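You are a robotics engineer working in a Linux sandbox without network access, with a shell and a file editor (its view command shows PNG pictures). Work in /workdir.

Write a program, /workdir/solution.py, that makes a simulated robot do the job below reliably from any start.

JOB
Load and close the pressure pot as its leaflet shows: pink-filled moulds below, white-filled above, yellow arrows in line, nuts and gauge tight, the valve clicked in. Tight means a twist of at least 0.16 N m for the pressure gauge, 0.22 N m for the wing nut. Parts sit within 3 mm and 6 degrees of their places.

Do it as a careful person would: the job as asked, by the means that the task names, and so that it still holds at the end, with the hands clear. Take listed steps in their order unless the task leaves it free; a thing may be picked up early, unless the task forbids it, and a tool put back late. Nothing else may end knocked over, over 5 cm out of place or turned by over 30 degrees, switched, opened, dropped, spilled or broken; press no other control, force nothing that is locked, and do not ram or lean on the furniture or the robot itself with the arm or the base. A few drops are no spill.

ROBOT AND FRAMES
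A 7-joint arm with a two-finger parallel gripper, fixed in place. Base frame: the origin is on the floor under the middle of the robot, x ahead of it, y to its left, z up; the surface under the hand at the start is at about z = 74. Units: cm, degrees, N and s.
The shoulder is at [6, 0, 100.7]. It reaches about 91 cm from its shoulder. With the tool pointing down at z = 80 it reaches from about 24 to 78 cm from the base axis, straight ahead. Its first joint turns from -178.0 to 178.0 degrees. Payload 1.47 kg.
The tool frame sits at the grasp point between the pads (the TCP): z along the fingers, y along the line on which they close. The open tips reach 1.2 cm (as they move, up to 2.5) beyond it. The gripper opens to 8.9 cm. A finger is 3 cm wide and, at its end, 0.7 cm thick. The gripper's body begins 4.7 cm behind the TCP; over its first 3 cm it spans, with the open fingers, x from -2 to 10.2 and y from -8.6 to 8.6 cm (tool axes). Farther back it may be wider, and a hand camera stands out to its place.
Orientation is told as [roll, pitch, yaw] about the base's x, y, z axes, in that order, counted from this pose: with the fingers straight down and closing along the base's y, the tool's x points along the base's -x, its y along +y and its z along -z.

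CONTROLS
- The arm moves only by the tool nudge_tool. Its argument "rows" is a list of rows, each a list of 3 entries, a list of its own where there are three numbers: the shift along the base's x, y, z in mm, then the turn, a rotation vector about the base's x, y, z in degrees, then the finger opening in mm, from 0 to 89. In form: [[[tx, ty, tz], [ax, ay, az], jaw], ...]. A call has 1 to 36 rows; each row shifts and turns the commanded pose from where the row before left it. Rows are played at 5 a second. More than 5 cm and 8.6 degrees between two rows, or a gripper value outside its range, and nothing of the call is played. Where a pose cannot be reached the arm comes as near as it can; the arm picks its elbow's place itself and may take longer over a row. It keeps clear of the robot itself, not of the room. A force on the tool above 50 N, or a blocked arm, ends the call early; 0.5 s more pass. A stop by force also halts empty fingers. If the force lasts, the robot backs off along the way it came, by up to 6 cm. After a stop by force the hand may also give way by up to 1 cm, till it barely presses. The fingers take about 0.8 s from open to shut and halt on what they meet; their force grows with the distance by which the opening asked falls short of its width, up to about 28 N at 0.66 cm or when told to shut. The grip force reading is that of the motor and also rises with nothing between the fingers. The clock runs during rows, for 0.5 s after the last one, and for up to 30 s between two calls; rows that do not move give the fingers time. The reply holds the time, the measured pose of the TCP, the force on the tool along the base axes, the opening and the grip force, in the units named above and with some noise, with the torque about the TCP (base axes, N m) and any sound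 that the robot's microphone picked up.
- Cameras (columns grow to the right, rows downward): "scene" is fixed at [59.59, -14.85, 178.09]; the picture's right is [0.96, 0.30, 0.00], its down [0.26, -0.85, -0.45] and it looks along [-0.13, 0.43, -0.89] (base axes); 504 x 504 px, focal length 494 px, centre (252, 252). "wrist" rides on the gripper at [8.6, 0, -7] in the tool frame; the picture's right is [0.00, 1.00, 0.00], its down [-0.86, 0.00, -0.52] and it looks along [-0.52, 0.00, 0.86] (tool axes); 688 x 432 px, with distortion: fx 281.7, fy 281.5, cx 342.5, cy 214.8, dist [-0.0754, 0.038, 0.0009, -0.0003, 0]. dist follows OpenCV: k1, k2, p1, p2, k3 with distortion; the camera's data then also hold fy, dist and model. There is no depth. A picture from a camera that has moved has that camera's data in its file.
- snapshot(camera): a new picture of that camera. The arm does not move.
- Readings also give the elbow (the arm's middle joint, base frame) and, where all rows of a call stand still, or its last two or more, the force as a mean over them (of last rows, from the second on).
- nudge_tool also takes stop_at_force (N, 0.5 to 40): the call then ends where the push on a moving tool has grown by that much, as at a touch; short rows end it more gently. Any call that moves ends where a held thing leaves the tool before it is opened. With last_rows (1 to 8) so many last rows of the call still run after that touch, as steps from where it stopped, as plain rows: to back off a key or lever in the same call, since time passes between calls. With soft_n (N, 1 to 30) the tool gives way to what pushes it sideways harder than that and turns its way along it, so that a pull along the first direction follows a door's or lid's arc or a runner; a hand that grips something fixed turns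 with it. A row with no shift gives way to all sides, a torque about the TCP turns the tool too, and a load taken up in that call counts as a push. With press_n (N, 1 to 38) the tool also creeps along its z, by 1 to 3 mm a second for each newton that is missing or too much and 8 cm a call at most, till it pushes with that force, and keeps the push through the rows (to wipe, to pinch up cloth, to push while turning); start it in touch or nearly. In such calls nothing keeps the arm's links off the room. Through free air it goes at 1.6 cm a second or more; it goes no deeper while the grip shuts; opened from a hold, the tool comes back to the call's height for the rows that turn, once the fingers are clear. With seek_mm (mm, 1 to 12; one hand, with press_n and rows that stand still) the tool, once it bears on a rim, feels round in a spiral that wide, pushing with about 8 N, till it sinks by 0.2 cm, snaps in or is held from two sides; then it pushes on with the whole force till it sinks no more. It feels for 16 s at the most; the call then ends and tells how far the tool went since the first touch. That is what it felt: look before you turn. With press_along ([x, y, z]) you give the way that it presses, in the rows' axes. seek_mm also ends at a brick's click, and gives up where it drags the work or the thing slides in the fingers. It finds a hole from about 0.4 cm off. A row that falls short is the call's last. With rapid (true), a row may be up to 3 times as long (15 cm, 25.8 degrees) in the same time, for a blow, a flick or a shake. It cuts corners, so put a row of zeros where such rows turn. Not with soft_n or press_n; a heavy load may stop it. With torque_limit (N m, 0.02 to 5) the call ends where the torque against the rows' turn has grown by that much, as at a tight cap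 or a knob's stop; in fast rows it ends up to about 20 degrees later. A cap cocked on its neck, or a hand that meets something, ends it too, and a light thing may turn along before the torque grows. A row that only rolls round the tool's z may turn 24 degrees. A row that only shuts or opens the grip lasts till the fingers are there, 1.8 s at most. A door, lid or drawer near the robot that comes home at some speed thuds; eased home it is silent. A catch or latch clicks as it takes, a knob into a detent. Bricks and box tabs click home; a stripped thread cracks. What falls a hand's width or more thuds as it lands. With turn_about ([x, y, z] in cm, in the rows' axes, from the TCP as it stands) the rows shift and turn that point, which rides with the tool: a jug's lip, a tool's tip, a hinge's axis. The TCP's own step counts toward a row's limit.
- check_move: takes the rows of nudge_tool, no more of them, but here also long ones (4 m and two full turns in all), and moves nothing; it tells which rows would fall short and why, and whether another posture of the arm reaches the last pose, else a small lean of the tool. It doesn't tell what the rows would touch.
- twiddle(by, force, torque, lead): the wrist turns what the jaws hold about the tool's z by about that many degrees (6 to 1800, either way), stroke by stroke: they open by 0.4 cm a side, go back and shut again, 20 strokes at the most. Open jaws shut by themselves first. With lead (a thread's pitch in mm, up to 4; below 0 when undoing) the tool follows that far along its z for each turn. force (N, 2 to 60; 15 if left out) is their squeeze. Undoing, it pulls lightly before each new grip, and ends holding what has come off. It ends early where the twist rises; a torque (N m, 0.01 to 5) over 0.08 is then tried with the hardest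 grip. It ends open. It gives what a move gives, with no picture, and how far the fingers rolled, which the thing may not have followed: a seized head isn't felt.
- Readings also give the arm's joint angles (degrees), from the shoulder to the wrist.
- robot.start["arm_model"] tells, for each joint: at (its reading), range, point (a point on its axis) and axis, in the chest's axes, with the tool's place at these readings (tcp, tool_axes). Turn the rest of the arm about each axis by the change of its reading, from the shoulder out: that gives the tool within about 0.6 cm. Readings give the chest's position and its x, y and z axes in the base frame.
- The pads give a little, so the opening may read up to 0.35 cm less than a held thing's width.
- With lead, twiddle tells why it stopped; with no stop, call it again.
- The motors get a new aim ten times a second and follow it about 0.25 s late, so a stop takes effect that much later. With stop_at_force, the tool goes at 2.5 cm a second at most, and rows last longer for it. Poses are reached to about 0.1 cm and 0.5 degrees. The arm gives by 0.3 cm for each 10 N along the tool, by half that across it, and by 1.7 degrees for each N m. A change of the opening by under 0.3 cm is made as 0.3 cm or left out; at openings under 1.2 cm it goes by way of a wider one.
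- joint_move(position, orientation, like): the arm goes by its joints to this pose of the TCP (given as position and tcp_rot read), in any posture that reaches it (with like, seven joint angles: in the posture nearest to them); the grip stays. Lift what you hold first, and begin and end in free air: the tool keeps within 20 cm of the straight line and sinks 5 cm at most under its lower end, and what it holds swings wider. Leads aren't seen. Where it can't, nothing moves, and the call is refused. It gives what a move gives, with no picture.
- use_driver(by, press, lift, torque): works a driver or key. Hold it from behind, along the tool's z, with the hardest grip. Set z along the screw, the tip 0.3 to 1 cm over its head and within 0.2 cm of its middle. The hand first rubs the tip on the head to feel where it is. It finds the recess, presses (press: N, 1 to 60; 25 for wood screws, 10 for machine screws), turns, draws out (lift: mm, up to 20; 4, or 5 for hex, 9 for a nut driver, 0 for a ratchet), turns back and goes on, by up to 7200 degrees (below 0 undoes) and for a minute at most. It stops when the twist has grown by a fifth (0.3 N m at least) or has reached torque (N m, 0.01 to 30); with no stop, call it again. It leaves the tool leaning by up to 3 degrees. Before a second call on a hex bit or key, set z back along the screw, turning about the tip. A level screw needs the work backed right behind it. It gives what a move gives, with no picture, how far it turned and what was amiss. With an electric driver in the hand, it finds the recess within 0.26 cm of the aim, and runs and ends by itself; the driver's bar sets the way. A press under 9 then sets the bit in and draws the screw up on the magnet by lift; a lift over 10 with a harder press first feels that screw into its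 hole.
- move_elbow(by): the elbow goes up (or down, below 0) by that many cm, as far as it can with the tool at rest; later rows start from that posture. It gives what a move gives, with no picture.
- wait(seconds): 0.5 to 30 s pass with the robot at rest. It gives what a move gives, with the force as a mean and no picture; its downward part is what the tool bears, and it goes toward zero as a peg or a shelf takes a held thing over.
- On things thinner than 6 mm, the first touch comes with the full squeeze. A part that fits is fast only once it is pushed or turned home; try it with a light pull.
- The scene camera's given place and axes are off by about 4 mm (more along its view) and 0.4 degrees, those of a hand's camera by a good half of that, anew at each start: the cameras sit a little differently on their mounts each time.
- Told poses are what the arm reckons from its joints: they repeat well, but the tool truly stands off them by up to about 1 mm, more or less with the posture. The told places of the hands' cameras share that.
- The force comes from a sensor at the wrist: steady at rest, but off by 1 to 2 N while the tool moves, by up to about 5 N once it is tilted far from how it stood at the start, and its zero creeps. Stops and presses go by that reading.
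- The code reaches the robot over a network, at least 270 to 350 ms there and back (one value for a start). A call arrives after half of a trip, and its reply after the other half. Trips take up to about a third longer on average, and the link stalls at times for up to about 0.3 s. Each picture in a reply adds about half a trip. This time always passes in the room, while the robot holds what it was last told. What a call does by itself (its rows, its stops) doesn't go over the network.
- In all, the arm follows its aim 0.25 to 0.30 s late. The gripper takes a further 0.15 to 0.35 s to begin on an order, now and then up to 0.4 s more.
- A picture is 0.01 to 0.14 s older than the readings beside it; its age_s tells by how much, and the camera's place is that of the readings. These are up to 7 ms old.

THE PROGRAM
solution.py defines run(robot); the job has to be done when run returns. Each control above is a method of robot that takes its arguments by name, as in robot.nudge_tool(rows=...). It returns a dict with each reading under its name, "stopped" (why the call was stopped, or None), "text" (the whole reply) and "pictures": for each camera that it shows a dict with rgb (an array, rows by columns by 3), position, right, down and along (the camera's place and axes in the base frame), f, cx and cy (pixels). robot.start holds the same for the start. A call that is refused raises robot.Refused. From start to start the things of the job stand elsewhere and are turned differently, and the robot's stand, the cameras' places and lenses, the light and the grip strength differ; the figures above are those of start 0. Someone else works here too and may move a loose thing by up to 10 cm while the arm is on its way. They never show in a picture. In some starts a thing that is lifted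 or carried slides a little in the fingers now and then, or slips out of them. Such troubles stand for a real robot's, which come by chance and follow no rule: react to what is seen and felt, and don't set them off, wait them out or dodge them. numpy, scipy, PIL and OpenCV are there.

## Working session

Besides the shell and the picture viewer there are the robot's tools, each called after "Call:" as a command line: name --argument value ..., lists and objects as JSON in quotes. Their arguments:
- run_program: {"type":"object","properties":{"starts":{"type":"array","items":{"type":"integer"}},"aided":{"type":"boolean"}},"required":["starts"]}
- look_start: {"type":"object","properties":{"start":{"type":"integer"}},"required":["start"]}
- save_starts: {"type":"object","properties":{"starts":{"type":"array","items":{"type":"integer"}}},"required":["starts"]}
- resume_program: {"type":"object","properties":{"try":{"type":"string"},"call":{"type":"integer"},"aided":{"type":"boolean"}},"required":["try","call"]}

Start 0 reads:
t: 0.0
position: [36.48, 28.47, 109.66]
tcp_rot: [0.0, 0.0, -0.1]
ft_force: [0.0, 0.0, 0.0]
ft_torque: [0.0, 0.0, 0.0]
grip_width: 8.89
gripper_force: 0.0
joint angles: [41.2, -11.7, 1.6, 108.0, 0.3, 83.6, -137.1]
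elbow: [5.31, -0.39, 130.51]
chest position: [0.0, 0.01, 100.7]
chest axes: [[1.0, -0.0002, 0.0], [0.0002, 1.0, 0.0], [0.0, 0.0, 1.0]]
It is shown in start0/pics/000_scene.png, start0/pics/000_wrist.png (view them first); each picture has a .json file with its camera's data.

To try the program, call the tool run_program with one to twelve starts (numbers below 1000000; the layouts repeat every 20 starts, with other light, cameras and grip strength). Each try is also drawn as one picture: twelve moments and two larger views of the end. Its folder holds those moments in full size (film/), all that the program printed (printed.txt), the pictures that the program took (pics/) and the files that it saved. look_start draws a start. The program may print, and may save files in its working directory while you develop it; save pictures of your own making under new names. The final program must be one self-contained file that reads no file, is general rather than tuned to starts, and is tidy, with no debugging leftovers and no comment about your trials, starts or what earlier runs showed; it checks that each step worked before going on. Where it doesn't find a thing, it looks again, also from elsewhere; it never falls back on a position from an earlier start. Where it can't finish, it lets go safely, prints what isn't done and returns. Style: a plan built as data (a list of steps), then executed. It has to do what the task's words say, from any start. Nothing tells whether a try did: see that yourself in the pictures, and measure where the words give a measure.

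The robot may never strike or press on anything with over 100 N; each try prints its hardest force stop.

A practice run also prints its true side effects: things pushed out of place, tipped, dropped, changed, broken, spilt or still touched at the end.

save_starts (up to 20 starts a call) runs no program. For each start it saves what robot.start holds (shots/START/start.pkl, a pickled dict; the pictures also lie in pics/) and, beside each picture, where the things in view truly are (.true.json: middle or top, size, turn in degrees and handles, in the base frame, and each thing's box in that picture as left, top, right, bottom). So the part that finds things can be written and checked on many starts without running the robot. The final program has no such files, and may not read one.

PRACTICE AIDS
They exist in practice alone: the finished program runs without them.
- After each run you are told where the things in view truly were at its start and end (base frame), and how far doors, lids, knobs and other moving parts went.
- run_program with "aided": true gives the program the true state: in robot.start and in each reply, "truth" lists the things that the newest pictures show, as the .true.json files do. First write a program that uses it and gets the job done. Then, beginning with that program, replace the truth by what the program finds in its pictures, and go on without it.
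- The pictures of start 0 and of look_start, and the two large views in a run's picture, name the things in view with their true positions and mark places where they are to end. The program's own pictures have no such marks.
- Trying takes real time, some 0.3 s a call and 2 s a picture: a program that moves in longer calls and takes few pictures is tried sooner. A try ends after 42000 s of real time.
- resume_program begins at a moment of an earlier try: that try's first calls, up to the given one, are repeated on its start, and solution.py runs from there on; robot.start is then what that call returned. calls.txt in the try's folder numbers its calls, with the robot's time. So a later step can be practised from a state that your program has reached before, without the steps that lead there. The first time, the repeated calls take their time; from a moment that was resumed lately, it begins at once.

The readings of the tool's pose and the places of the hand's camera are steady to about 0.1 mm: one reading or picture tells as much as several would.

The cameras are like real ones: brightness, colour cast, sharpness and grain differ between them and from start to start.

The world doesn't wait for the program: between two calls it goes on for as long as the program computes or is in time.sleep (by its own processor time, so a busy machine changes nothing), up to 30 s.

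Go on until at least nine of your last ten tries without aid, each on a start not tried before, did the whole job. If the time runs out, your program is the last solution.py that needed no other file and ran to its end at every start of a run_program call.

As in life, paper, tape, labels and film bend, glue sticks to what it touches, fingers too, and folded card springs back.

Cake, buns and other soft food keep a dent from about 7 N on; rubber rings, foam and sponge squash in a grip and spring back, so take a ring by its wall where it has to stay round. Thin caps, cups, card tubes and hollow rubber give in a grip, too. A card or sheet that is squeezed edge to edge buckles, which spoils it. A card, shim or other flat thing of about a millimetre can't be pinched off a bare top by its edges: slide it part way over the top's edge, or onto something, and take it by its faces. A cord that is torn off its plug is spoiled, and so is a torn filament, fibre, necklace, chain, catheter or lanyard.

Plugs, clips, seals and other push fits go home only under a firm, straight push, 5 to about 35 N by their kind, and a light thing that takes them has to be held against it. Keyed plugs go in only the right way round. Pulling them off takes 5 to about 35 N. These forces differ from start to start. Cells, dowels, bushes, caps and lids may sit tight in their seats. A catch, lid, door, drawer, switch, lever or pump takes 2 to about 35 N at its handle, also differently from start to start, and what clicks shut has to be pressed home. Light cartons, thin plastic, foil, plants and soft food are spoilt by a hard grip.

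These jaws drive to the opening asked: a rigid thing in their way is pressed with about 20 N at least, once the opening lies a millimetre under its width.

```bash
cd /workdir && ls -laR . | head -50 && cat start0/pics/*.json; nproc; free -g; python3 -c "import cv2, scipy, numpy; print(cv2.__version__, scipy.__version__, numpy.__version__)"; pip list 2>/dev/null
```

```text
.:
total 16
drwxr-xr-x  4 agent agent 4096 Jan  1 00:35 .
drwxr-xr-x 22 root  root  4096 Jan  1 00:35 ..
drwxr-xr-x  2 agent agent 4096 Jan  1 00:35 pics
drwxr-xr-x  3 agent agent 4096 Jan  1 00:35 start0

./pics:
total 8
drwxr-xr-x 2 agent agent 4096 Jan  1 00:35 .
drwxr-xr-x 4 agent agent 4096 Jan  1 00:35 ..

./start0:
total 12
drwxr-xr-x 3 agent agent 4096 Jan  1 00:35 .
drwxr-xr-x 4 agent agent 4096 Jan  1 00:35 ..
drwxr-xr-x 2 agent agent 4096 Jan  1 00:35 pics

./start0/pics:
total 824
drwxr-xr-x 2 agent agent   4096 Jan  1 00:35 .
drwxr-xr-x 3 agent agent   4096 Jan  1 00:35 ..
-rw-r--r-- 1 agent agent    196 Jan  1  1970 000_scene.json
-rw-r--r-- 1 agent agent 357333 Jan  1  1970 000_scene.png
-rw-r--r-- 1 agent agent    273 Jan  1  1970 000_wrist.json
-rw-r--r-- 1 agent agent 464820 Jan  1  1970 000_wrist.png
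{"position": [59.59, -14.85, 178.09], "right": [0.9553, 0.2957, 0.0], "down": [0.2644, -0.8542, -0.4478], "along": [-0.1324, 0.4278, -0.8941], "f": 493.5, "cx": 252.0, "cy": 252.0, "age_s": 0.101}{"position": [27.97, 28.42, 116.61], "right": [0.0016, 1.0, -0.0008], "down": [0.8562, -0.0009, 0.5168], "along": [0.5168, -0.0016, -0.8562], "f": 281.7, "cx": 342.5, "cy": 214.8, "fy": 281.5, "dist": [-0.0754, 0.038, 0.0009, -0.0003, 0], "model": "radial", "age_s": 0.111}2
               total        used        free      shared  buff/cache   available
Mem:               3           0           3           0           0           3
Swap:              0           0           0
4.12.0 1.16.1 2.3.5
```

View /workdir/start0/pics/000_scene.png

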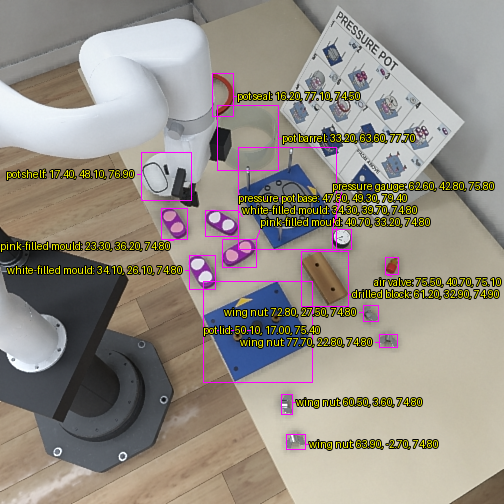

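View /workdir/start0/pics/000_wrist.png

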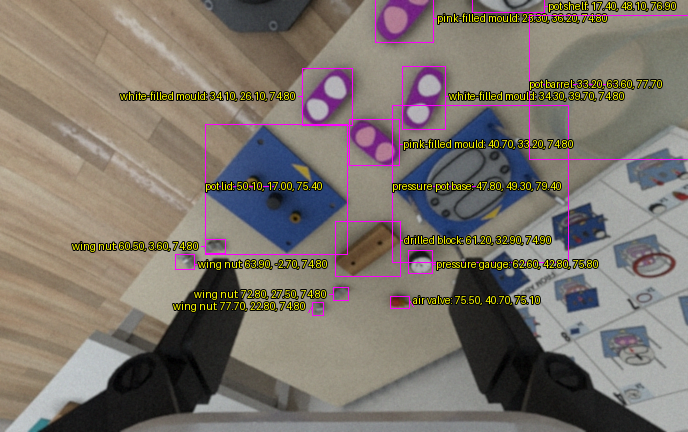

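Call:
save_starts --starts '[0,1,2,3,4,5,6,7,8,9,10,11,12,13,14,15,16,17,18,19]'

```text
shots/0: start.pkl, pics/000_scene.true.json, pics/000_wrist.true.json
shots/1: start.pkl, pics/000_scene.true.json, pics/000_wrist.true.json
shots/2: start.pkl, pics/000_scene.true.json, pics/000_wrist.true.json
shots/3: start.pkl, pics/000_scene.true.json, pics/000_wrist.true.json
shots/4: start.pkl, pics/000_scene.true.json, pics/000_wrist.true.json
shots/5: start.pkl, pics/000_scene.true.json, pics/000_wrist.true.json
shots/6: start.pkl, pics/000_scene.true.json, pics/000_wrist.true.json
shots/7: start.pkl, pics/000_scene.true.json, pics/000_wrist.true.json
shots/8: start.pkl, pics/000_scene.true.json, pics/000_wrist.true.json
shots/9: start.pkl, pics/000_scene.true.json, pics/000_wrist.true.json
shots/10: start.pkl, pics/000_scene.true.json, pics/000_wrist.true.json
shots/11: start.pkl, pics/000_scene.true.json, pics/000_wrist.true.json
shots/12: start.pkl, pics/000_scene.true.json, pics/000_wrist.true.json
shots/13: start.pkl, pics/000_scene.true.json, pics/000_wrist.true.json
shots/14: start.pkl, pics/000_scene.true.json, pics/000_wrist.true.json
shots/15: start.pkl, pics/000_scene.true.json, pics/000_wrist.true.json
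shots/16: start.pkl, pics/000_scene.true.json, pics/000_wrist.true.json
shots/17: start.pkl, pics/000_scene.true.json, pics/000_wrist.true.json
shots/18: start.pkl, pics/000_scene.true.json, pics/000_wrist.true.json
shots/19: start.pkl, pics/000_scene.true.json, pics/000_wrist.true.json
```

```bash
cd /workdir && ls shots/0 shots/0/pics && cat shots/0/pics/000_scene.true.json && python3 -c "
import pickle
d=pickle.load(open('shots/0/start.pkl','rb'))
for k,v in d.items():
    if k=='pictures':
        for c,p in v.items(): print(c,{a:(b if a!='rgb' else b.shape) for a,b in p.items()})
    else: print(k,v)
"
```

```text
shots/0:
pics
start.pkl

shots/0/pics:
000_scene.json
000_scene.png
000_scene.true.json
000_wrist.json
000_wrist.png
000_wrist.true.json
{"time_s": 0.0, "things": [{"name": "pressure pot base", "centre": [47.8, 49.3, 79.4], "size": [18.4, 17.2, 10.8], "yaw": 135.0, "tilt": 0, "foot_top_z": [74.0, 84.8], "box": [238, 147, 336, 249]}, {"name": "pot shelf", "centre": [17.4, 48.1, 76.9], "size": [13.2, 13.2, 5.8], "yaw": -46.0, "tilt": 0, "foot_top_z": [74.0, 79.8], "box": [141, 152, 191, 200]}, {"name": "pink-filled mould", "centre": [23.3, 36.2, 74.8], "size": [8.3, 3.9, 1.6], "yaw": -40.0, "tilt": 0, "foot_top_z": [74.0, 75.6], "box": [161, 208, 187, 239]}, {"name": "pink-filled mould", "centre": [40.7, 33.2, 74.8], "size": [8.3, 3.9, 1.6], "yaw": 52.0, "tilt": 0, "foot_top_z": [74.0, 75.6], "box": [222, 239, 256, 267]}, {"name": "white-filled mould", "centre": [34.1, 26.1, 74.8], "size": [8.3, 3.9, 1.6], "yaw": -42.0, "tilt": 0, "foot_top_z": [74.0, 75.6], "box": [189, 255, 215, 289]}, {"name": "white-filled mould", "centre": [34.3, 39.7, 74.8], "size": [8.3, 3.9, 1.6], "yaw": -16.0, "tilt": 0, "foot_top_z": [74.0, 75.6], "box": [205, 210, 238, 236]}, {"name":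 "pot barrel", "centre": [33.2, 63.6, 77.7], "size": [15.2, 15.2, 7.5], "yaw": 42.0, "tilt": 0, "foot_top_z": [74.0, 81.5], "box": [217, 105, 278, 170]}, {"name": "pot seal", "centre": [16.2, 77.1, 74.5], "size": [16.4, 16.4, 1.1], "yaw": 152.0, "tilt": 0, "foot_top_z": [74.0, 75.1], "box": [212, 73, 233, 116]}, {"name": "pot lid", "centre": [50.1, 17.0, 75.4], "size": [18.4, 16.0, 2.9], "yaw": -136.0, "tilt": 0, "foot_top_z": [74.0, 76.9], "box": [203, 281, 312, 382]}, {"name": "pressure gauge", "centre": [62.6, 42.8, 75.8], "size": [4.2, 4.2, 3.7], "yaw": -6.0, "tilt": 0, "foot_top_z": [74.0, 77.7], "box": [332, 229, 351, 249]}, {"name": "air valve", "centre": [75.5, 40.7, 75.1], "size": [2.2, 2.2, 3.9], "yaw": -19.0, "tilt": 91, "foot_top_z": [73.8, 76.4], "box": [385, 257, 398, 274]}, {"name": "wing nut", "centre": [63.9, -2.7, 74.8], "size": [3.8, 1.6, 2.2], "yaw": 30.0, "tilt": 90, "foot_top_z": [74.0, 75.6], "box": [286, 434, 305, 449]}, {"name": "wing nut", "centre": [72.8, 27.5, 74.8], "size": [3.8, 1.6, 2.2], "yaw": 137.0, "tilt": 90, "foot_top_z": [74.0, 75.6], "box": [363, 305, 378, 321]}, {"name": "wing nut", "centre": [60.5, 3.6, 74.8], "size": [3.8, 1.6, 2.2], "yaw": 104.0, "tilt": 90, "foot_top_z": [74.0, 75.6], "box": [281, 394, 292, 414]}, {"name": "wing nut", "centre": [77.7, 22.8, 74.8], "size": [3.8, 1.6, 2.2], "yaw": 2.0, "tilt": 90, "foot_top_z": [74.0, 75.6], "box": [379, 334, 397, 347]}, {"name": "drilled block", "centre": [61.2, 32.9, 74.9], "size": [12.0, 5.0, 1.8], "yaw": -45.0, "tilt": 0, "foot_top_z": [74.0, 75.8], "box": [301, 251, 348, 306]}]}stopped None
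text t: 0.0
position: [36.48, 28.47, 109.66]
tcp_rot: [0.0, 0.0, -0.1]
ft_force: [0.0, 0.0, 0.0]
ft_torque: [0.0, 0.0, 0.0]
grip_width: 8.89
gripper_force: 0.0
joint angles: [41.2, -11.7, 1.6, 108.0, 0.3, 83.6, -137.1]
elbow: [5.31, -0.39, 130.51]
chest position: [0.0, 0.01, 100.7]
chest axes: [[1.0, -0.0002, 0.0], [0.0002, 1.0, 0.0], [0.0, 0.0, 1.0]]
t 0.0
position [36.48, 28.47, 109.66]
tcp_rot [0.0, 0.0, -0.1]
ft_force [0.0, 0.0, 0.0]
ft_torque [0.0, 0.0, 0.0]
grip_width 8.89
gripper_force 0.0
joint angles [41.2, -11.7, 1.6, 108.0, 0.3, 83.6, -137.1]
elbow [5.31, -0.39, 130.51]
chest position [0.0, 0.01, 100.7]
chest axes [[1.0, -0.0002, 0.0], [0.0002, 1.0, 0.0], [0.0, 0.0, 1.0]]
scene {'position': array([ 59.59, -14.85, 178.09]), 'right': array([0.9553, 0.2957, 0.    ]), 'down': array([ 0.2644, -0.8542, -0.4478]), 'along': array([-0.1324,  0.4278, -0.8941]), 'f': 493.5, 'cx': 252.0, 'cy': 252.0, 'age_s': 0.101, 'rgb': (504, 504, 3)}
wrist {'position': array([ 27.97,  28.42, 116.61]), 'right': array([ 1.6e-03,  1.0e+00, -8.0e-04]), 'down': array([ 0.8562, -0.0009,  0.5168]), 'along': array([ 0.5168, -0.0016, -0.8562]), 'f': 281.7, 'cx': 342.5, 'cy': 214.8, 'fy': 281.5, 'dist': array([-0.0754,  0.038 ,  0.0009, -0.0003,  0.    ]), 'model': 'radial', 'age_s': 0.111, 'rgb': (432, 688, 3)}
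arm_model {'at': [41.25, -11.66, 1.61, 108.04, 0.33, 83.64, -137.14], 'range': [[-175.0, 175.0], [-116.0, 118.0], [-175.0, 175.0], [-3.0, 181.0], [-175.0, 175.0], [-95.0, 178.0], [-175.0, 175.0]], 'point': [[6.0, 0.0, 0.0], [6.0, 0.0, 0.0], [1.55, -3.9, 28.7], [5.32, -0.4, 29.76], [30.9, 23.33, 33.65], [30.9, 23.33, 33.65], [36.47, 28.49, 23.95]], 'axis': [[0.0, 0.0, 1.0], [-0.6593, 0.7519, 0.0], [-0.1519, -0.1332, 0.9794], [-0.6797, 0.7335, -0.0057], [0.7294, 0.675, -0.1112], [-0.6793, 0.7339, 0.0], [-0.0003, -0.0003, -1.0]], 'slides': [False, False, False, False, False, False, False], 'tcp': [36.47, 28.49, 8.97], 'tool_axes': [[-1.0, 0.0014, 0.0003], [0.0014, 1.0, -0.0003], [-0.0003, -0.0003, -1.0]]}
```

```bash
cd /workdir && mkdir -p view && cat > tools.py <<'E'
import pickle, json, numpy as np, cv2
def load(s):
    return pickle.load(open(f'/workdir/shots/{s}/start.pkl','rb'))
def truth(s):
    out={}
    L=[]
    for c in ('scene','wrist'):
        for t in json.load(open(f'/workdir/shots/{s}/pics/000_{c}.true.json'))['things']:
            k=(t['name'],tuple(t['centre']))
            if k not in out: out[k]=t
    return list(out.values())
def save(name,rgb,scale=1):
    if scale!=1: rgb=cv2.resize(rgb,None,fx=scale,fy=scale,interpolation=cv2.INTER_CUBIC)
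    cv2.imwrite('/workdir/view/'+name,rgb[...,::-1] if rgb.ndim==3 else rgb)
E
python3 -c "
from tools import *
for g in range(0,20,6):
    ims=[load(s)['pictures']['scene']['rgb'] for s in range(g,min(20,g+6))]
    ims=[cv2.resize(i,(504,504)) for i in ims]
    while len(ims)<6: ims.append(ims[0]*0)
    save(f'sc{g}.png',np.vstack([np.hstack(ims[:3]),np.hstack(ims[3:])]))
save('s0.png',load(0)['pictures']['scene']['rgb'],3)
for s in range(20):
    d=load(s); print(s,d['position'],d['tcp_rot'],d['joint angles'],d['chest position'],d['pictures']['scene']['position'],d['pictures']['scene']['f'],d['pictures']['wrist']['f'])
"
```

```text
0 [36.48, 28.47, 109.66] [0.0, 0.0, -0.1] [41.2, -11.7, 1.6, 108.0, 0.3, 83.6, -137.1] [0.0, 0.01, 100.7] [ 59.59 -14.85 178.09] 493.5 281.7
1 [39.18, 0.36, 109.84] [0.0, 0.0, 0.0] [81.7, -55.1, -45.5, 118.4, -37.0, 103.6, -138.5] [0.01, -0.0, 100.69] [-19.86 115.94 172.04] 692.4 281.7
2 [36.33, 14.59, 112.61] [0.0, 0.0, 0.0] [69.9, -32.0, -30.3, 115.0, -15.6, 93.2, -137.4] [0.02, -0.01, 100.72] [-30.72  48.44 175.59] 494.5 281.7
3 [16.32, 37.14, 106.34] [0.0, 0.0, 0.0] [74.3, -18.2, 0.1, 119.6, 0.0, 78.6, -105.6] [-0.01, 0.02, 100.7] [ 42.93 -33.47 174.65] 519.2 281.7
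4 [41.49, 31.24, 110.5] [0.0, 0.0, 0.0] [41.2, -0.6, 0.1, 94.9, 0.0, 85.7, -138.7] [0.02, -0.01, 100.69] [-24.64 115.93 170.37] 671.9 281.7
5 [10.07, 48.52, 102.37] [0.0, 0.0, -0.1] [85.1, 1.6, 0.1, 105.6, 0.0, 72.7, -94.8] [-0.01, 0.01, 100.7] [ 73.15 -89.58 209.43] 692.4 281.7
6 [43.26, 31.21, 102.93] [-0.2, 0.1, -0.1] [38.0, 1.5, 2.1, 104.8, -0.1, 73.8, -139.9] [-0.0, -0.01, 100.69] [-79.43  76.09 164.8 ] 657.0 281.7
7 [36.96, 30.52, 109.3] [0.0, 0.0, 0.0] [44.1, -8.4, 0.5, 105.4, 0.1, 83.0, -135.4] [0.01, 0.0, 100.7] [ 59.07 -50.5  198.13] 692.4 281.7
8 [41.73, -5.59, 107.27] [0.0, 0.0, 0.0] [-87.0, -48.2, 50.9, 119.1, 35.5, 95.0, 135.9] [0.01, -0.02, 100.7] [-28.15  84.13 159.95] 501.1 281.7
9 [38.3, -8.18, 108.97] [0.1, 0.0, -0.1] [-35.2, -29.3, 15.5, 123.0, 7.6, 85.5, 157.9] [-0.0, -0.0, 100.7] [ 73.1  -39.76 144.48] 511.0 281.7
10 [40.28, 22.74, 105.84] [0.0, 0.1, 0.0] [49.2, -13.5, -13.9, 115.6, -3.3, 77.6, -143.6] [0.01, 0.0, 100.7] [-44.06  46.37 157.08] 534.8 281.7
11 [40.06, 17.19, 105.88] [0.0, 0.0, 0.0] [72.3, -24.9, -36.9, 120.6, -14.9, 80.1, -139.3] [0.0, 0.0, 100.71] [-40.59  63.25 165.53] 476.8 281.7
12 [17.86, 41.04, 103.45] [0.0, 0.0, 0.0] [73.4, -10.0, 0.5, 116.6, 0.1, 73.4, -106.1] [-0.01, -0.01, 100.69] [ 40.35 -29.3  170.05] 533.3 281.7
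13 [13.31, 46.09, 105.98] [0.0, 0.0, 0.0] [80.1, -2.5, 0.8, 104.5, 0.0, 78.0, -99.0] [-0.01, -0.0, 100.69] [ 60.75 -36.39 153.93] 501.4 281.7
14 [16.39, 43.26, 113.2] [0.0, 0.0, 0.0] [76.2, -5.2, 0.3, 95.5, 0.0, 89.6, -103.5] [0.01, -0.0, 100.69] [ 52.41 -34.34 164.94] 485.9 281.7
15 [36.28, 14.67, 113.11] [0.0, -0.2, 0.1] [70.0, -31.9, -30.0, 114.2, -15.5, 93.8, -137.4] [0.0, -0.01, 100.7] [-52.25  81.15 189.95] 662.2 281.7
16 [30.75, 34.64, 103.85] [0.0, 0.0, 0.0] [53.7, -10.3, 0.7, 116.2, 0.1, 74.1, -125.6] [-0.01, -0.0, 100.71] [ 61.36 -19.53 167.22] 499.1 281.7
17 [45.07, 0.02, 111.48] [-0.1, 0.0, 0.1] [87.3, -45.0, -54.9, 106.6, -36.1, 100.9, -145.8] [0.01, -0.01, 100.69] [-12.91  93.67 150.27] 467.5 281.7
18 [41.31, 0.15, 113.31] [0.0, 0.0, 0.0] [-88.7, -53.1, 47.6, 108.2, 38.6, 108.9, 139.2] [-0.0, -0.01, 100.69] [-48.02  59.   145.53] 544.0 281.7
19 [23.92, 31.43, 111.19] [0.0, 0.0, 0.0] [60.0, -21.8, 0.3, 114.7, 0.1, 87.1, -119.8] [-0.0, 0.0, 100.69] [ 49.66 -81.26 164.5 ] 692.4 281.7
```

View /workdir/view/s0.png

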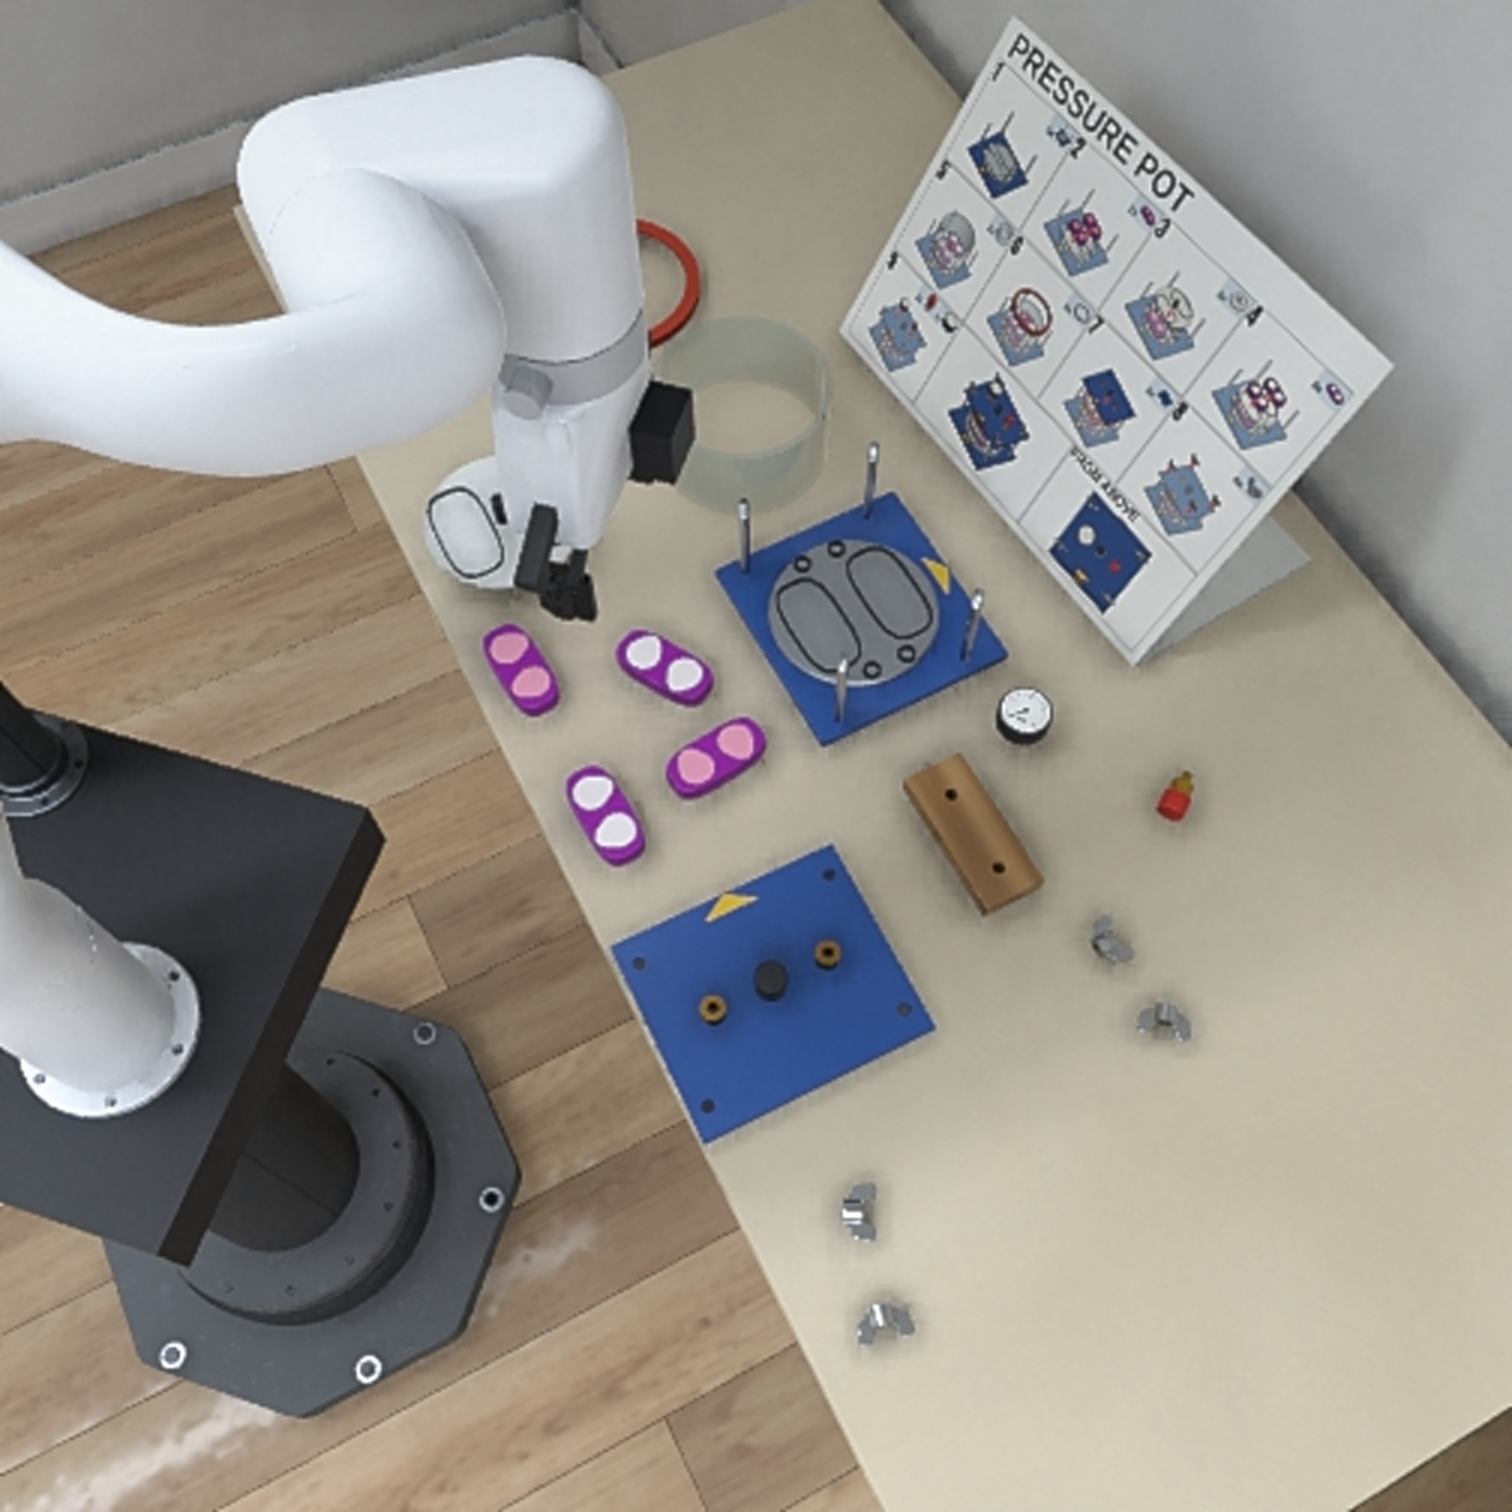

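View /workdir/view/sc0.png

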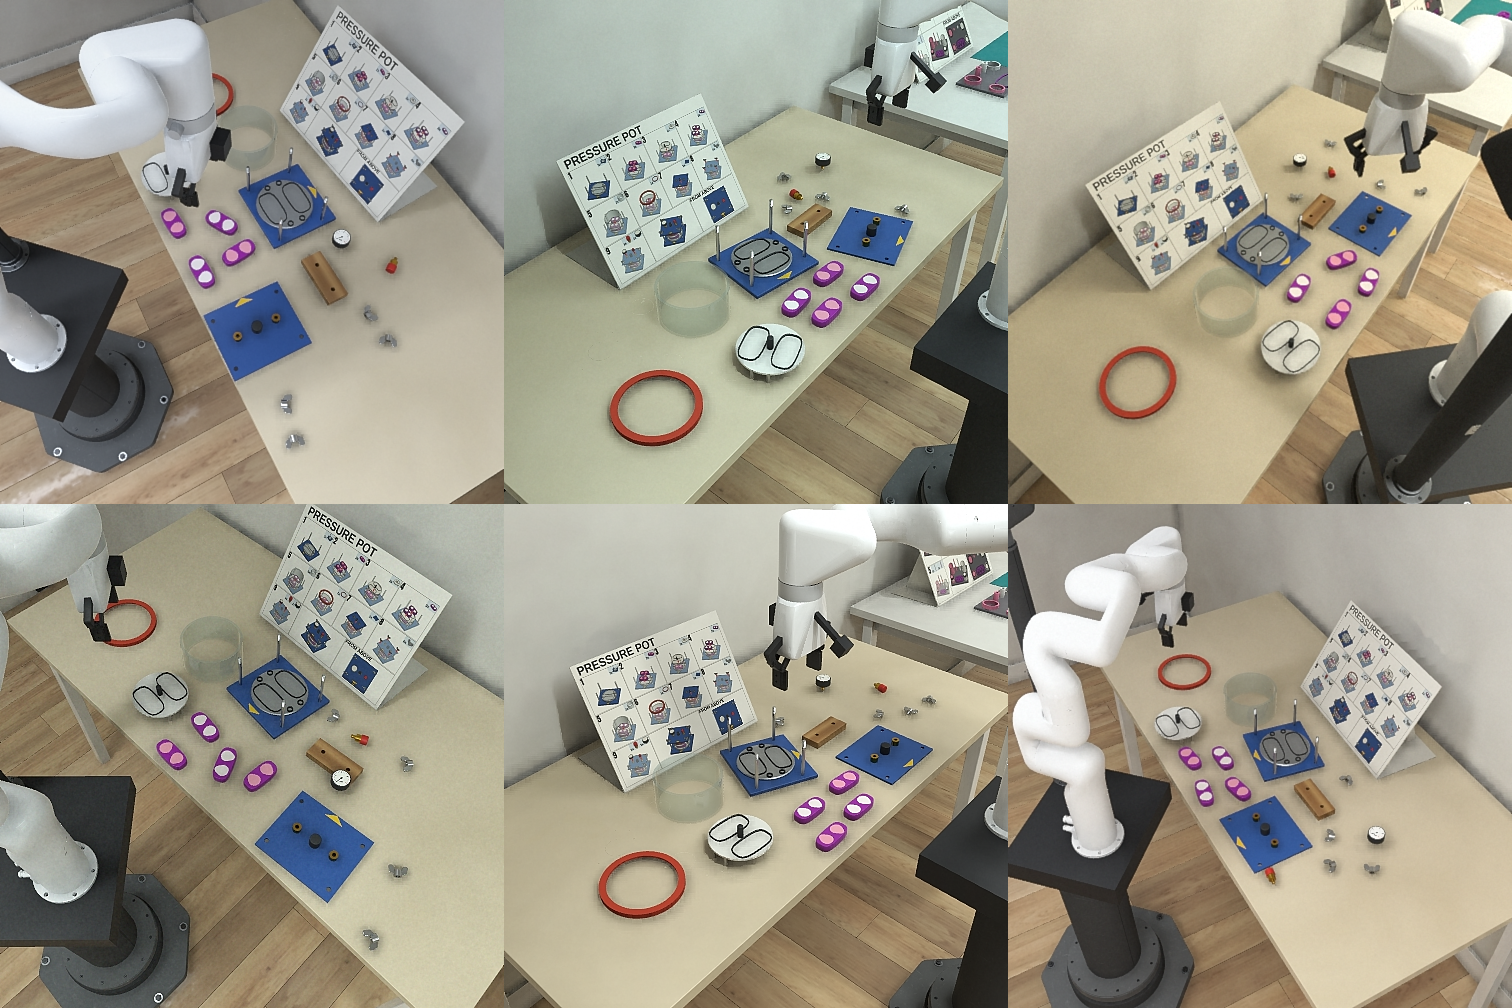

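View /workdir/view/sc6.png

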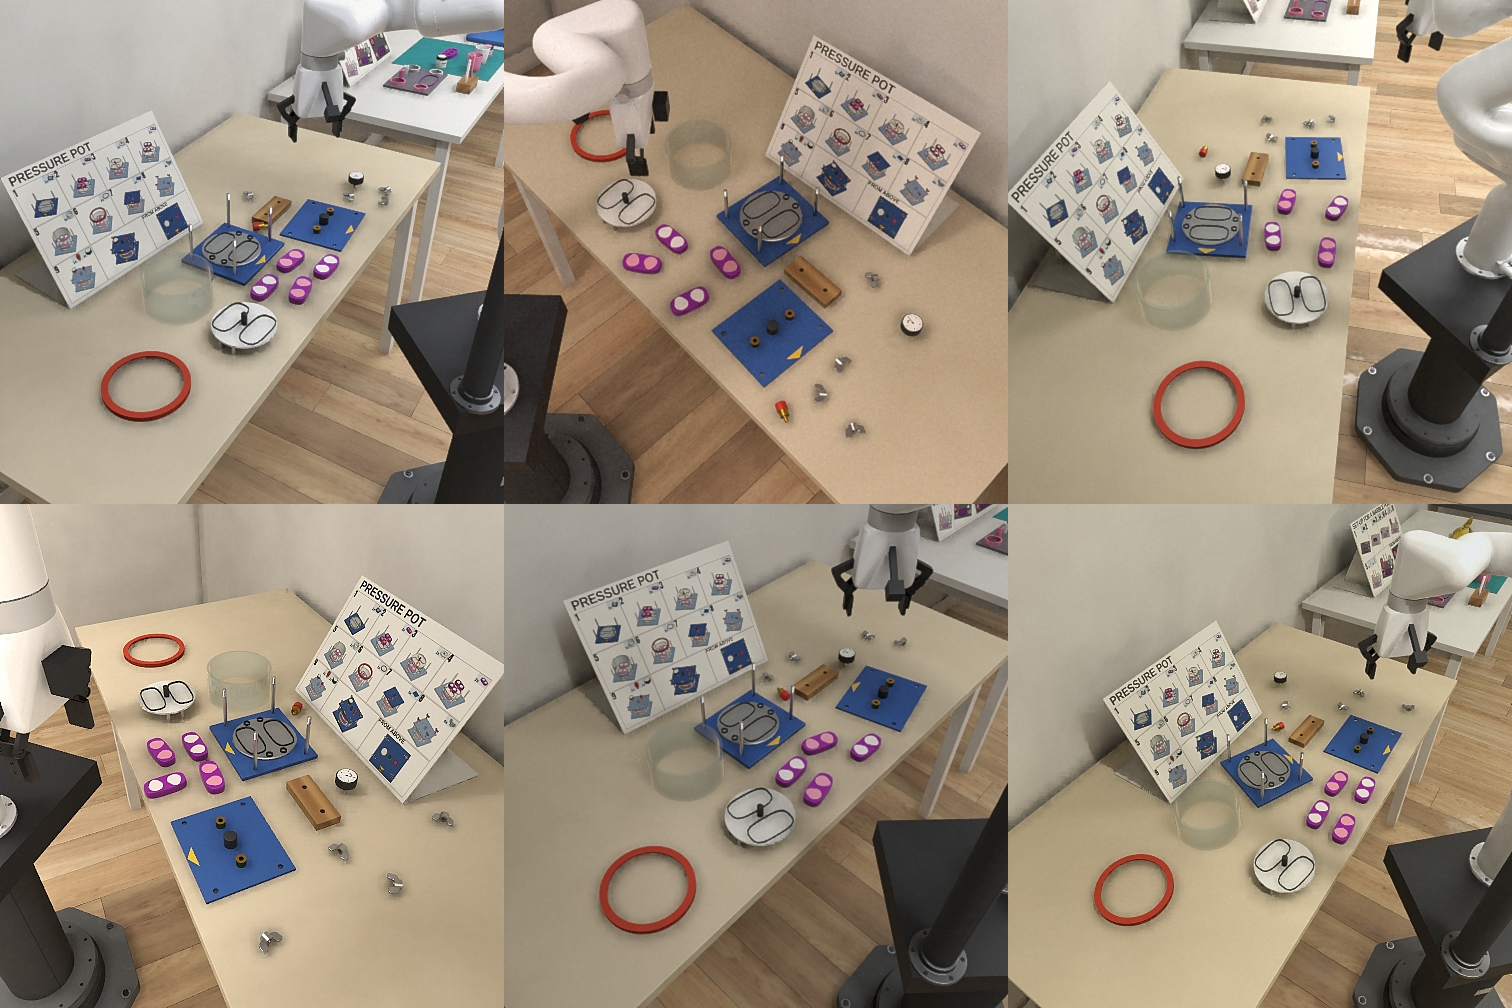

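View /workdir/view/sc12.png

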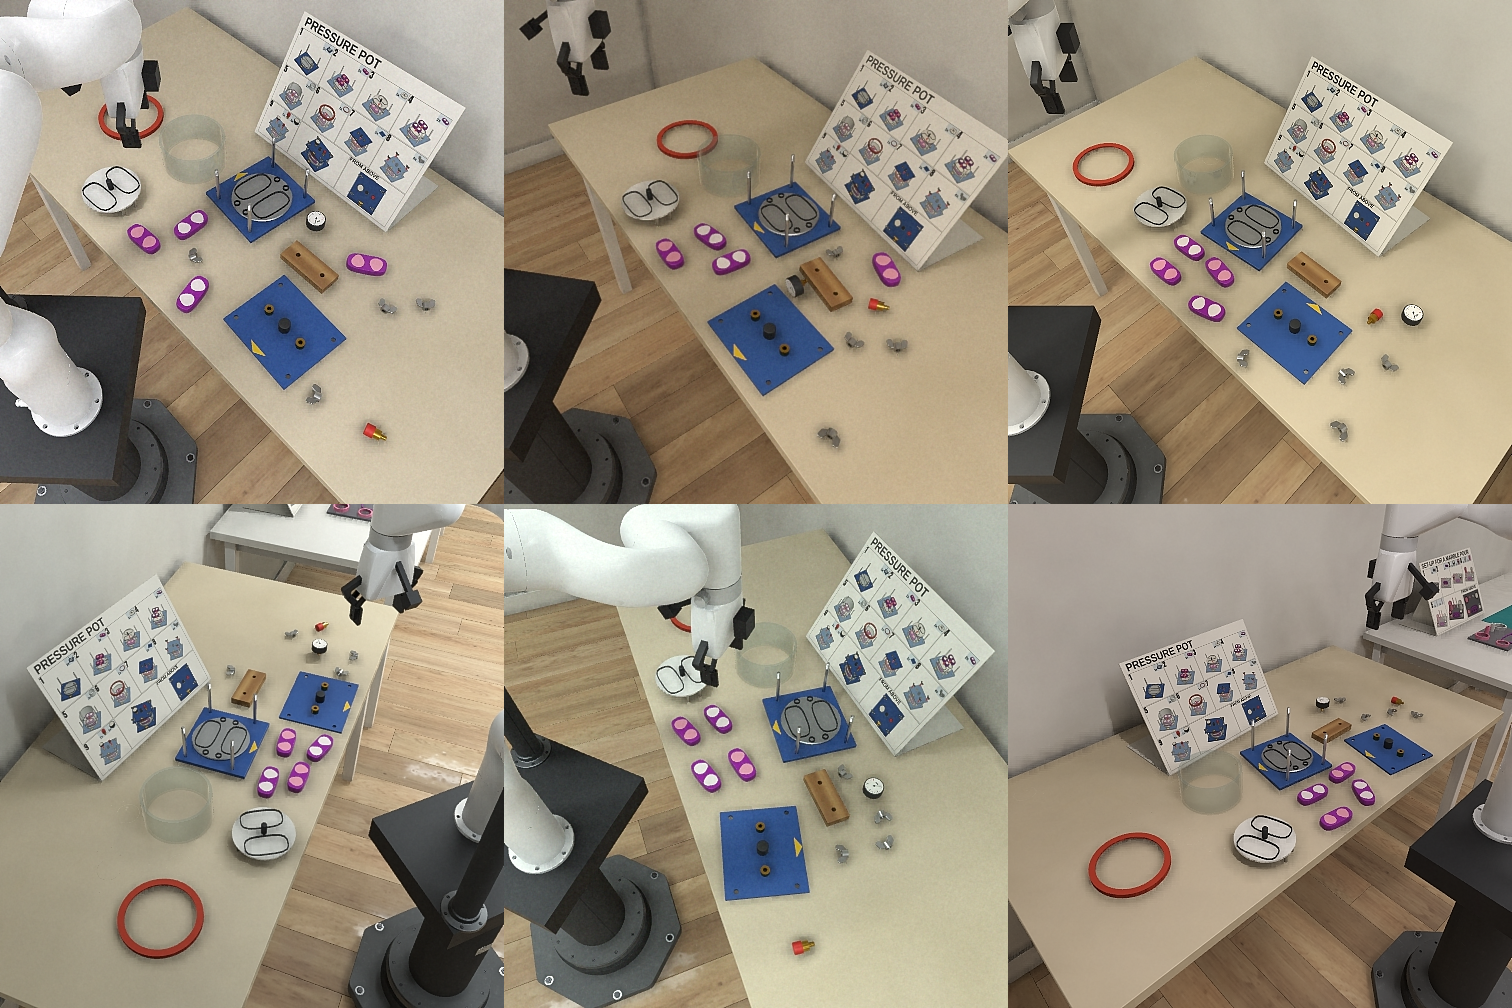

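```bash
cd /workdir && python3 -c "
from tools import *
import collections
T=collections.defaultdict(list)
for s in range(20):
    tt=truth(s)
    for t in tt: T[t['name']].append((s,t))
for n in T:
    print(n,len(T[n]),set(tuple(t['size']) for s,t in T[n]), set(k for s,t in T[n] for k in t))
    if 'mould' in n or n=='wing nut': 
        print('  r', min(np.hypot(*t['centre'][:2]) for s,t in T[n]), max(np.hypot(*t['centre'][:2]) for s,t in T[n]), set(t['tilt'] for s,t in T[n]), set(tuple(t['foot_top_z']) for s,t in T[n]))
    else:
        print('  ',' | '.join(f\"{s}:{t['centre'][0]:.0f},{t['centre'][1]:.0f},{t['centre'][2]} y{t['yaw']:.0f} t{t['tilt']}\" for s,t in T[n]))
"
```

```text
pressure pot base 20 {(18.4, 17.2, 10.8)} {'box', 'name', 'foot_top_z', 'centre', 'size', 'yaw', 'tilt'}
   0:48,49,79.4 y135 t0 | 1:56,19,79.4 y-101 t0 | 2:51,35,79.4 y-50 t0 | 3:49,43,79.4 y-52 t0 | 4:59,19,79.4 y-24 t0 | 5:42,41,79.4 y-55 t0 | 6:43,50,79.4 y-45 t0 | 7:60,42,79.4 y40 t0 | 8:48,47,79.4 y-128 t0 | 9:46,39,79.4 y-45 t0 | 10:42,46,79.4 y-45 t0 | 11:45,44,79.4 y22 t0 | 12:40,48,79.4 y-141 t0 | 13:52,47,79.4 y-49 t0 | 14:51,43,79.4 y-39 t0 | 15:50,42,79.4 y-43 t0 | 16:44,50,79.4 y-51 t0 | 17:56,20,79.4 y172 t0 | 18:43,39,79.4 y-43 t0 | 19:43,42,79.4 y-41 t0
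pot shelf 20 {(13.2, 13.2, 5.8)} {'box', 'name', 'foot_top_z', 'centre', 'size', 'yaw', 'tilt'}
   0:17,48,76.9 y-46 t0 | 1:36,42,76.9 y-71 t0 | 2:20,34,76.9 y-57 t0 | 3:21,42,76.9 y-50 t0 | 4:45,44,76.9 y-94 t0 | 5:11,41,76.9 y135 t0 | 6:15,54,76.9 y-49 t0 | 7:27,44,76.9 y53 t0 | 8:20,43,76.9 y154 t0 | 9:21,44,76.9 y-45 t0 | 10:16,44,76.9 y-56 t0 | 11:14,46,76.9 y-54 t0 | 12:6,48,76.9 y-42 t0 | 13:21,45,76.9 y-44 t0 | 14:28,49,76.9 y-34 t0 | 15:21,46,76.9 y-106 t0 | 16:11,49,76.9 y-35 t0 | 17:37,45,76.9 y21 t0 | 18:21,32,76.9 y-44 t0 | 19:16,44,76.9 y-38 t0
pink-filled mould 40 {(8.3, 3.9, 1.6)} {'box', 'name', 'foot_top_z', 'centre', 'size', 'yaw', 'tilt'}
  r 33.16579563345345 82.58353346763506 {0} {(74.0, 75.6)}
white-filled mould 40 {(8.3, 3.9, 1.6)} {'box', 'name', 'foot_top_z', 'centre', 'size', 'yaw', 'tilt'}
  r 33.24154027718932 54.07448566560759 {0} {(74.0, 75.6)}
pot barrel 20 {(15.2, 15.2, 7.5)} {'box', 'name', 'foot_top_z', 'centre', 'size', 'yaw', 'tilt'}
   0:33,64,77.7 y42 t0 | 1:57,41,77.7 y4 t0 | 2:33,47,77.7 y47 t0 | 3:33,55,77.7 y45 t0 | 4:63,40,77.7 y0 t0 | 5:28,55,77.7 y44 t0 | 6:29,65,77.7 y45 t0 | 7:42,58,77.7 y-124 t0 | 8:34,64,77.7 y134 t0 | 9:35,55,77.7 y50 t0 | 10:30,59,77.7 y45 t0 | 11:31,61,77.7 y45 t0 | 12:24,59,77.7 y52 t0 | 13:36,59,77.7 y46 t0 | 14:38,63,77.7 y44 t0 | 15:34,60,77.7 y56 t0 | 16:27,63,77.7 y33 t0 | 17:59,42,77.7 y151 t0 | 18:30,52,77.7 y45 t0 | 19:29,56,77.7 y48 t0
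pot seal 20 {(16.4, 16.4, 1.1)} {'box', 'name', 'foot_top_z', 'centre', 'size', 'yaw', 'tilt'}
   0:16,77,74.5 y152 t0 | 1:45,64,74.5 y136 t0 | 2:18,68,74.5 y179 t0 | 3:10,68,74.5 y103 t0 | 4:52,64,74.5 y-37 t0 | 5:4,66,74.5 y55 t0 | 6:6,74,74.5 y174 t0 | 7:19,66,74.5 y-45 t0 | 8:11,71,74.5 y-106 t0 | 9:6,65,74.5 y-26 t0 | 10:3,64,74.5 y-106 t0 | 11:17,78,74.5 y-160 t0 | 12:6,73,74.5 y124 t0 | 13:22,72,74.5 y132 t0 | 14:10,67,74.5 y-168 t0 | 15:12,71,74.5 y102 t0 | 16:2,74,74.5 y-46 t0 | 17:52,68,74.5 y33 t0 | 18:12,69,74.5 y-64 t0 | 19:1,64,74.5 y29 t0
pot lid 20 {(18.4, 16.0, 2.9)} {'box', 'name', 'foot_top_z', 'centre', 'size', 'yaw', 'tilt'}
   0:50,17,75.4 y-136 t0 | 1:42,-5,75.4 y-74 t0 | 2:56,5,75.4 y-46 t0 | 3:56,6,75.4 y139 t0 | 4:40,-3,75.4 y-90 t0 | 5:45,12,75.4 y-45 t0 | 6:50,25,75.4 y-40 t0 | 7:60,14,75.4 y42 t0 | 8:57,9,75.4 y-35 t0 | 9:50,11,75.4 y-45 t0 | 10:52,14,75.4 y148 t0 | 11:50,15,75.4 y-43 t0 | 12:45,15,75.4 y-49 t0 | 13:54,15,75.4 y-45 t0 | 14:60,16,75.4 y138 t0 | 15:54,15,75.4 y-43 t0 | 16:47,17,75.4 y120 t0 | 17:41,-6,75.4 y170 t0 | 18:48,13,75.4 y45 t0 | 19:48,13,75.4 y-50 t0
pressure gauge 20 {(4.2, 4.2, 3.7)} {'box', 'name', 'foot_top_z', 'centre', 'size', 'yaw', 'tilt'}
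   0:63,43,75.8 y-6 t0 | 1:69,-24,75.8 y-146 t0 | 2:81,20,75.8 y15 t0 | 3:62,19,75.8 y-7 t0 | 4:71,-18,75.8 y138 t0 | 5:71,17,75.8 y-15 t0 | 6:66,10,75.8 y-105 t0 | 7:87,15,75.8 y-104 t0 | 8:63,35,75.8 y-27 t0 | 9:66,32,75.8 y135 t0 | 10:66,21,75.8 y159 t0 | 11:82,31,75.8 y38 t0 | 12:52,40,75.8 y31 t0 | 13:58,27,76.1 y130 t92 | 14:84,18,75.8 y47 t0 | 15:70,6,75.8 y121 t0 | 16:63,38,75.8 y157 t0 | 17:67,-8,75.8 y147 t0 | 18:55,24,76.7 y-45 t0 | 19:61,29,75.8 y-40 t0
air valve 20 {(2.2, 2.2, 3.9)} {'box', 'name', 'foot_top_z', 'centre', 'size', 'yaw', 'tilt'}
   0:76,41,75.1 y-19 t91 | 1:65,-7,75.1 y-103 t91 | 2:76,11,75.1 y-151 t91 | 3:67,31,75.1 y-19 t91 | 4:58,-28,75.1 y-140 t91 | 5:50,-0,75.1 y36 t91 | 6:51,41,75.1 y165 t91 | 7:62,-3,75.1 y-168 t91 | 8:76,33,75.1 y-156 t91 | 9:50,52,75.1 y171 t91 | 10:53,38,75.1 y-62 t91 | 11:61,37,75.1 y17 t91 | 12:61,-4,75.1 y-125 t91 | 13:74,25,75.1 y-107 t91 | 14:77,18,75.1 y-36 t91 | 15:80,-0,75.1 y-175 t91 | 16:61,3,75.1 y-61 t91 | 17:53,-29,75.1 y-79 t91 | 18:63,8,75.1 y-148 t91 | 19:65,39,75.1 y-9 t91
wing nut 80 {(3.8, 1.6, 2.2)} {'box', 'name', 'foot_top_z', 'centre', 'size', 'yaw', 'tilt'}
  r 36.048439633360005 90.24644037301417 {90} {(74.0, 75.6)}
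drilled block 8 {(12.0, 5.0, 1.8)} {'box', 'name', 'foot_top_z', 'centre', 'size', 'yaw', 'tilt'}
   0:61,33,74.9 y-45 t0 | 1:56,0,74.9 y-90 t0 | 6:58,36,74.9 y-45 t0 | 10:58,29,74.9 y-45 t0 | 11:58,29,74.9 y-45 t0 | 12:51,29,74.9 y-45 t0 | 16:54,33,74.9 y-45 t0 | 17:56,0,74.9 y-90 t0
```

Call:
look_start --start 18

```text
t: 0.0
position: [41.31, 0.15, 113.31]
tcp_rot: [0.0, 0.0, 0.0]
ft_force: [0.0, 0.0, 0.0]
ft_torque: [0.0, 0.0, 0.0]
grip_width: 8.89
gripper_force: 0.0
joint angles: [-88.7, -53.1, 47.6, 108.2, 38.6, 108.9, 139.2]
elbow: [9.41, 21.39, 121.09]
chest position: [-0.0, -0.01, 100.69]
chest axes: [[1.0, -0.0002, 0.0], [0.0002, 1.0, 0.0], [0.0, 0.0, 1.0]]
pictures: runs/002_start18/pics/000_scene.png, runs/002_start18/pics/000_wrist.png
```

```bash
cd /workdir && python3 -c "
from tools import *
a=load(18)['pictures']['scene']['rgb']; b=load(19)['pictures']['scene']['rgb']
save('a.png',np.hstack([a,b]),1.5)
print(load(18)['arm_model'])
"; ls -R pics | head
```

```text
{'at': [-88.71, -53.1, 47.56, 108.21, 38.62, 108.93, 139.17], 'range': [[-175.0, 175.0], [-116.0, 118.0], [-175.0, 175.0], [-3.0, 181.0], [-175.0, 175.0], [-95.0, 178.0], [-175.0, 175.0]], 'point': [[6.0, 0.0, 0.0], [6.0, 0.0, 0.0], [5.47, 23.42, 17.59], [9.39, 21.38, 20.43], [35.57, 5.14, 37.28], [35.57, 5.14, 37.28], [41.32, 0.16, 27.59]], 'axis': [[0.0, 0.0, 1.0], [0.9997, 0.0225, 0.0], [-0.018, 0.7995, 0.6005], [0.6646, 0.4582, -0.5902], [0.7152, -0.6188, 0.325], [0.6542, 0.7563, 0.0002], [0.0006, -0.0002, -1.0]], 'slides': [False, False, False, False, False, False, False], 'tcp': [41.33, 0.16, 12.61], 'tool_axes': [[-1.0, 0.0006, -0.0006], [0.0006, 1.0, -0.0002], [0.0006, -0.0002, -1.0]]}
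pics:
```

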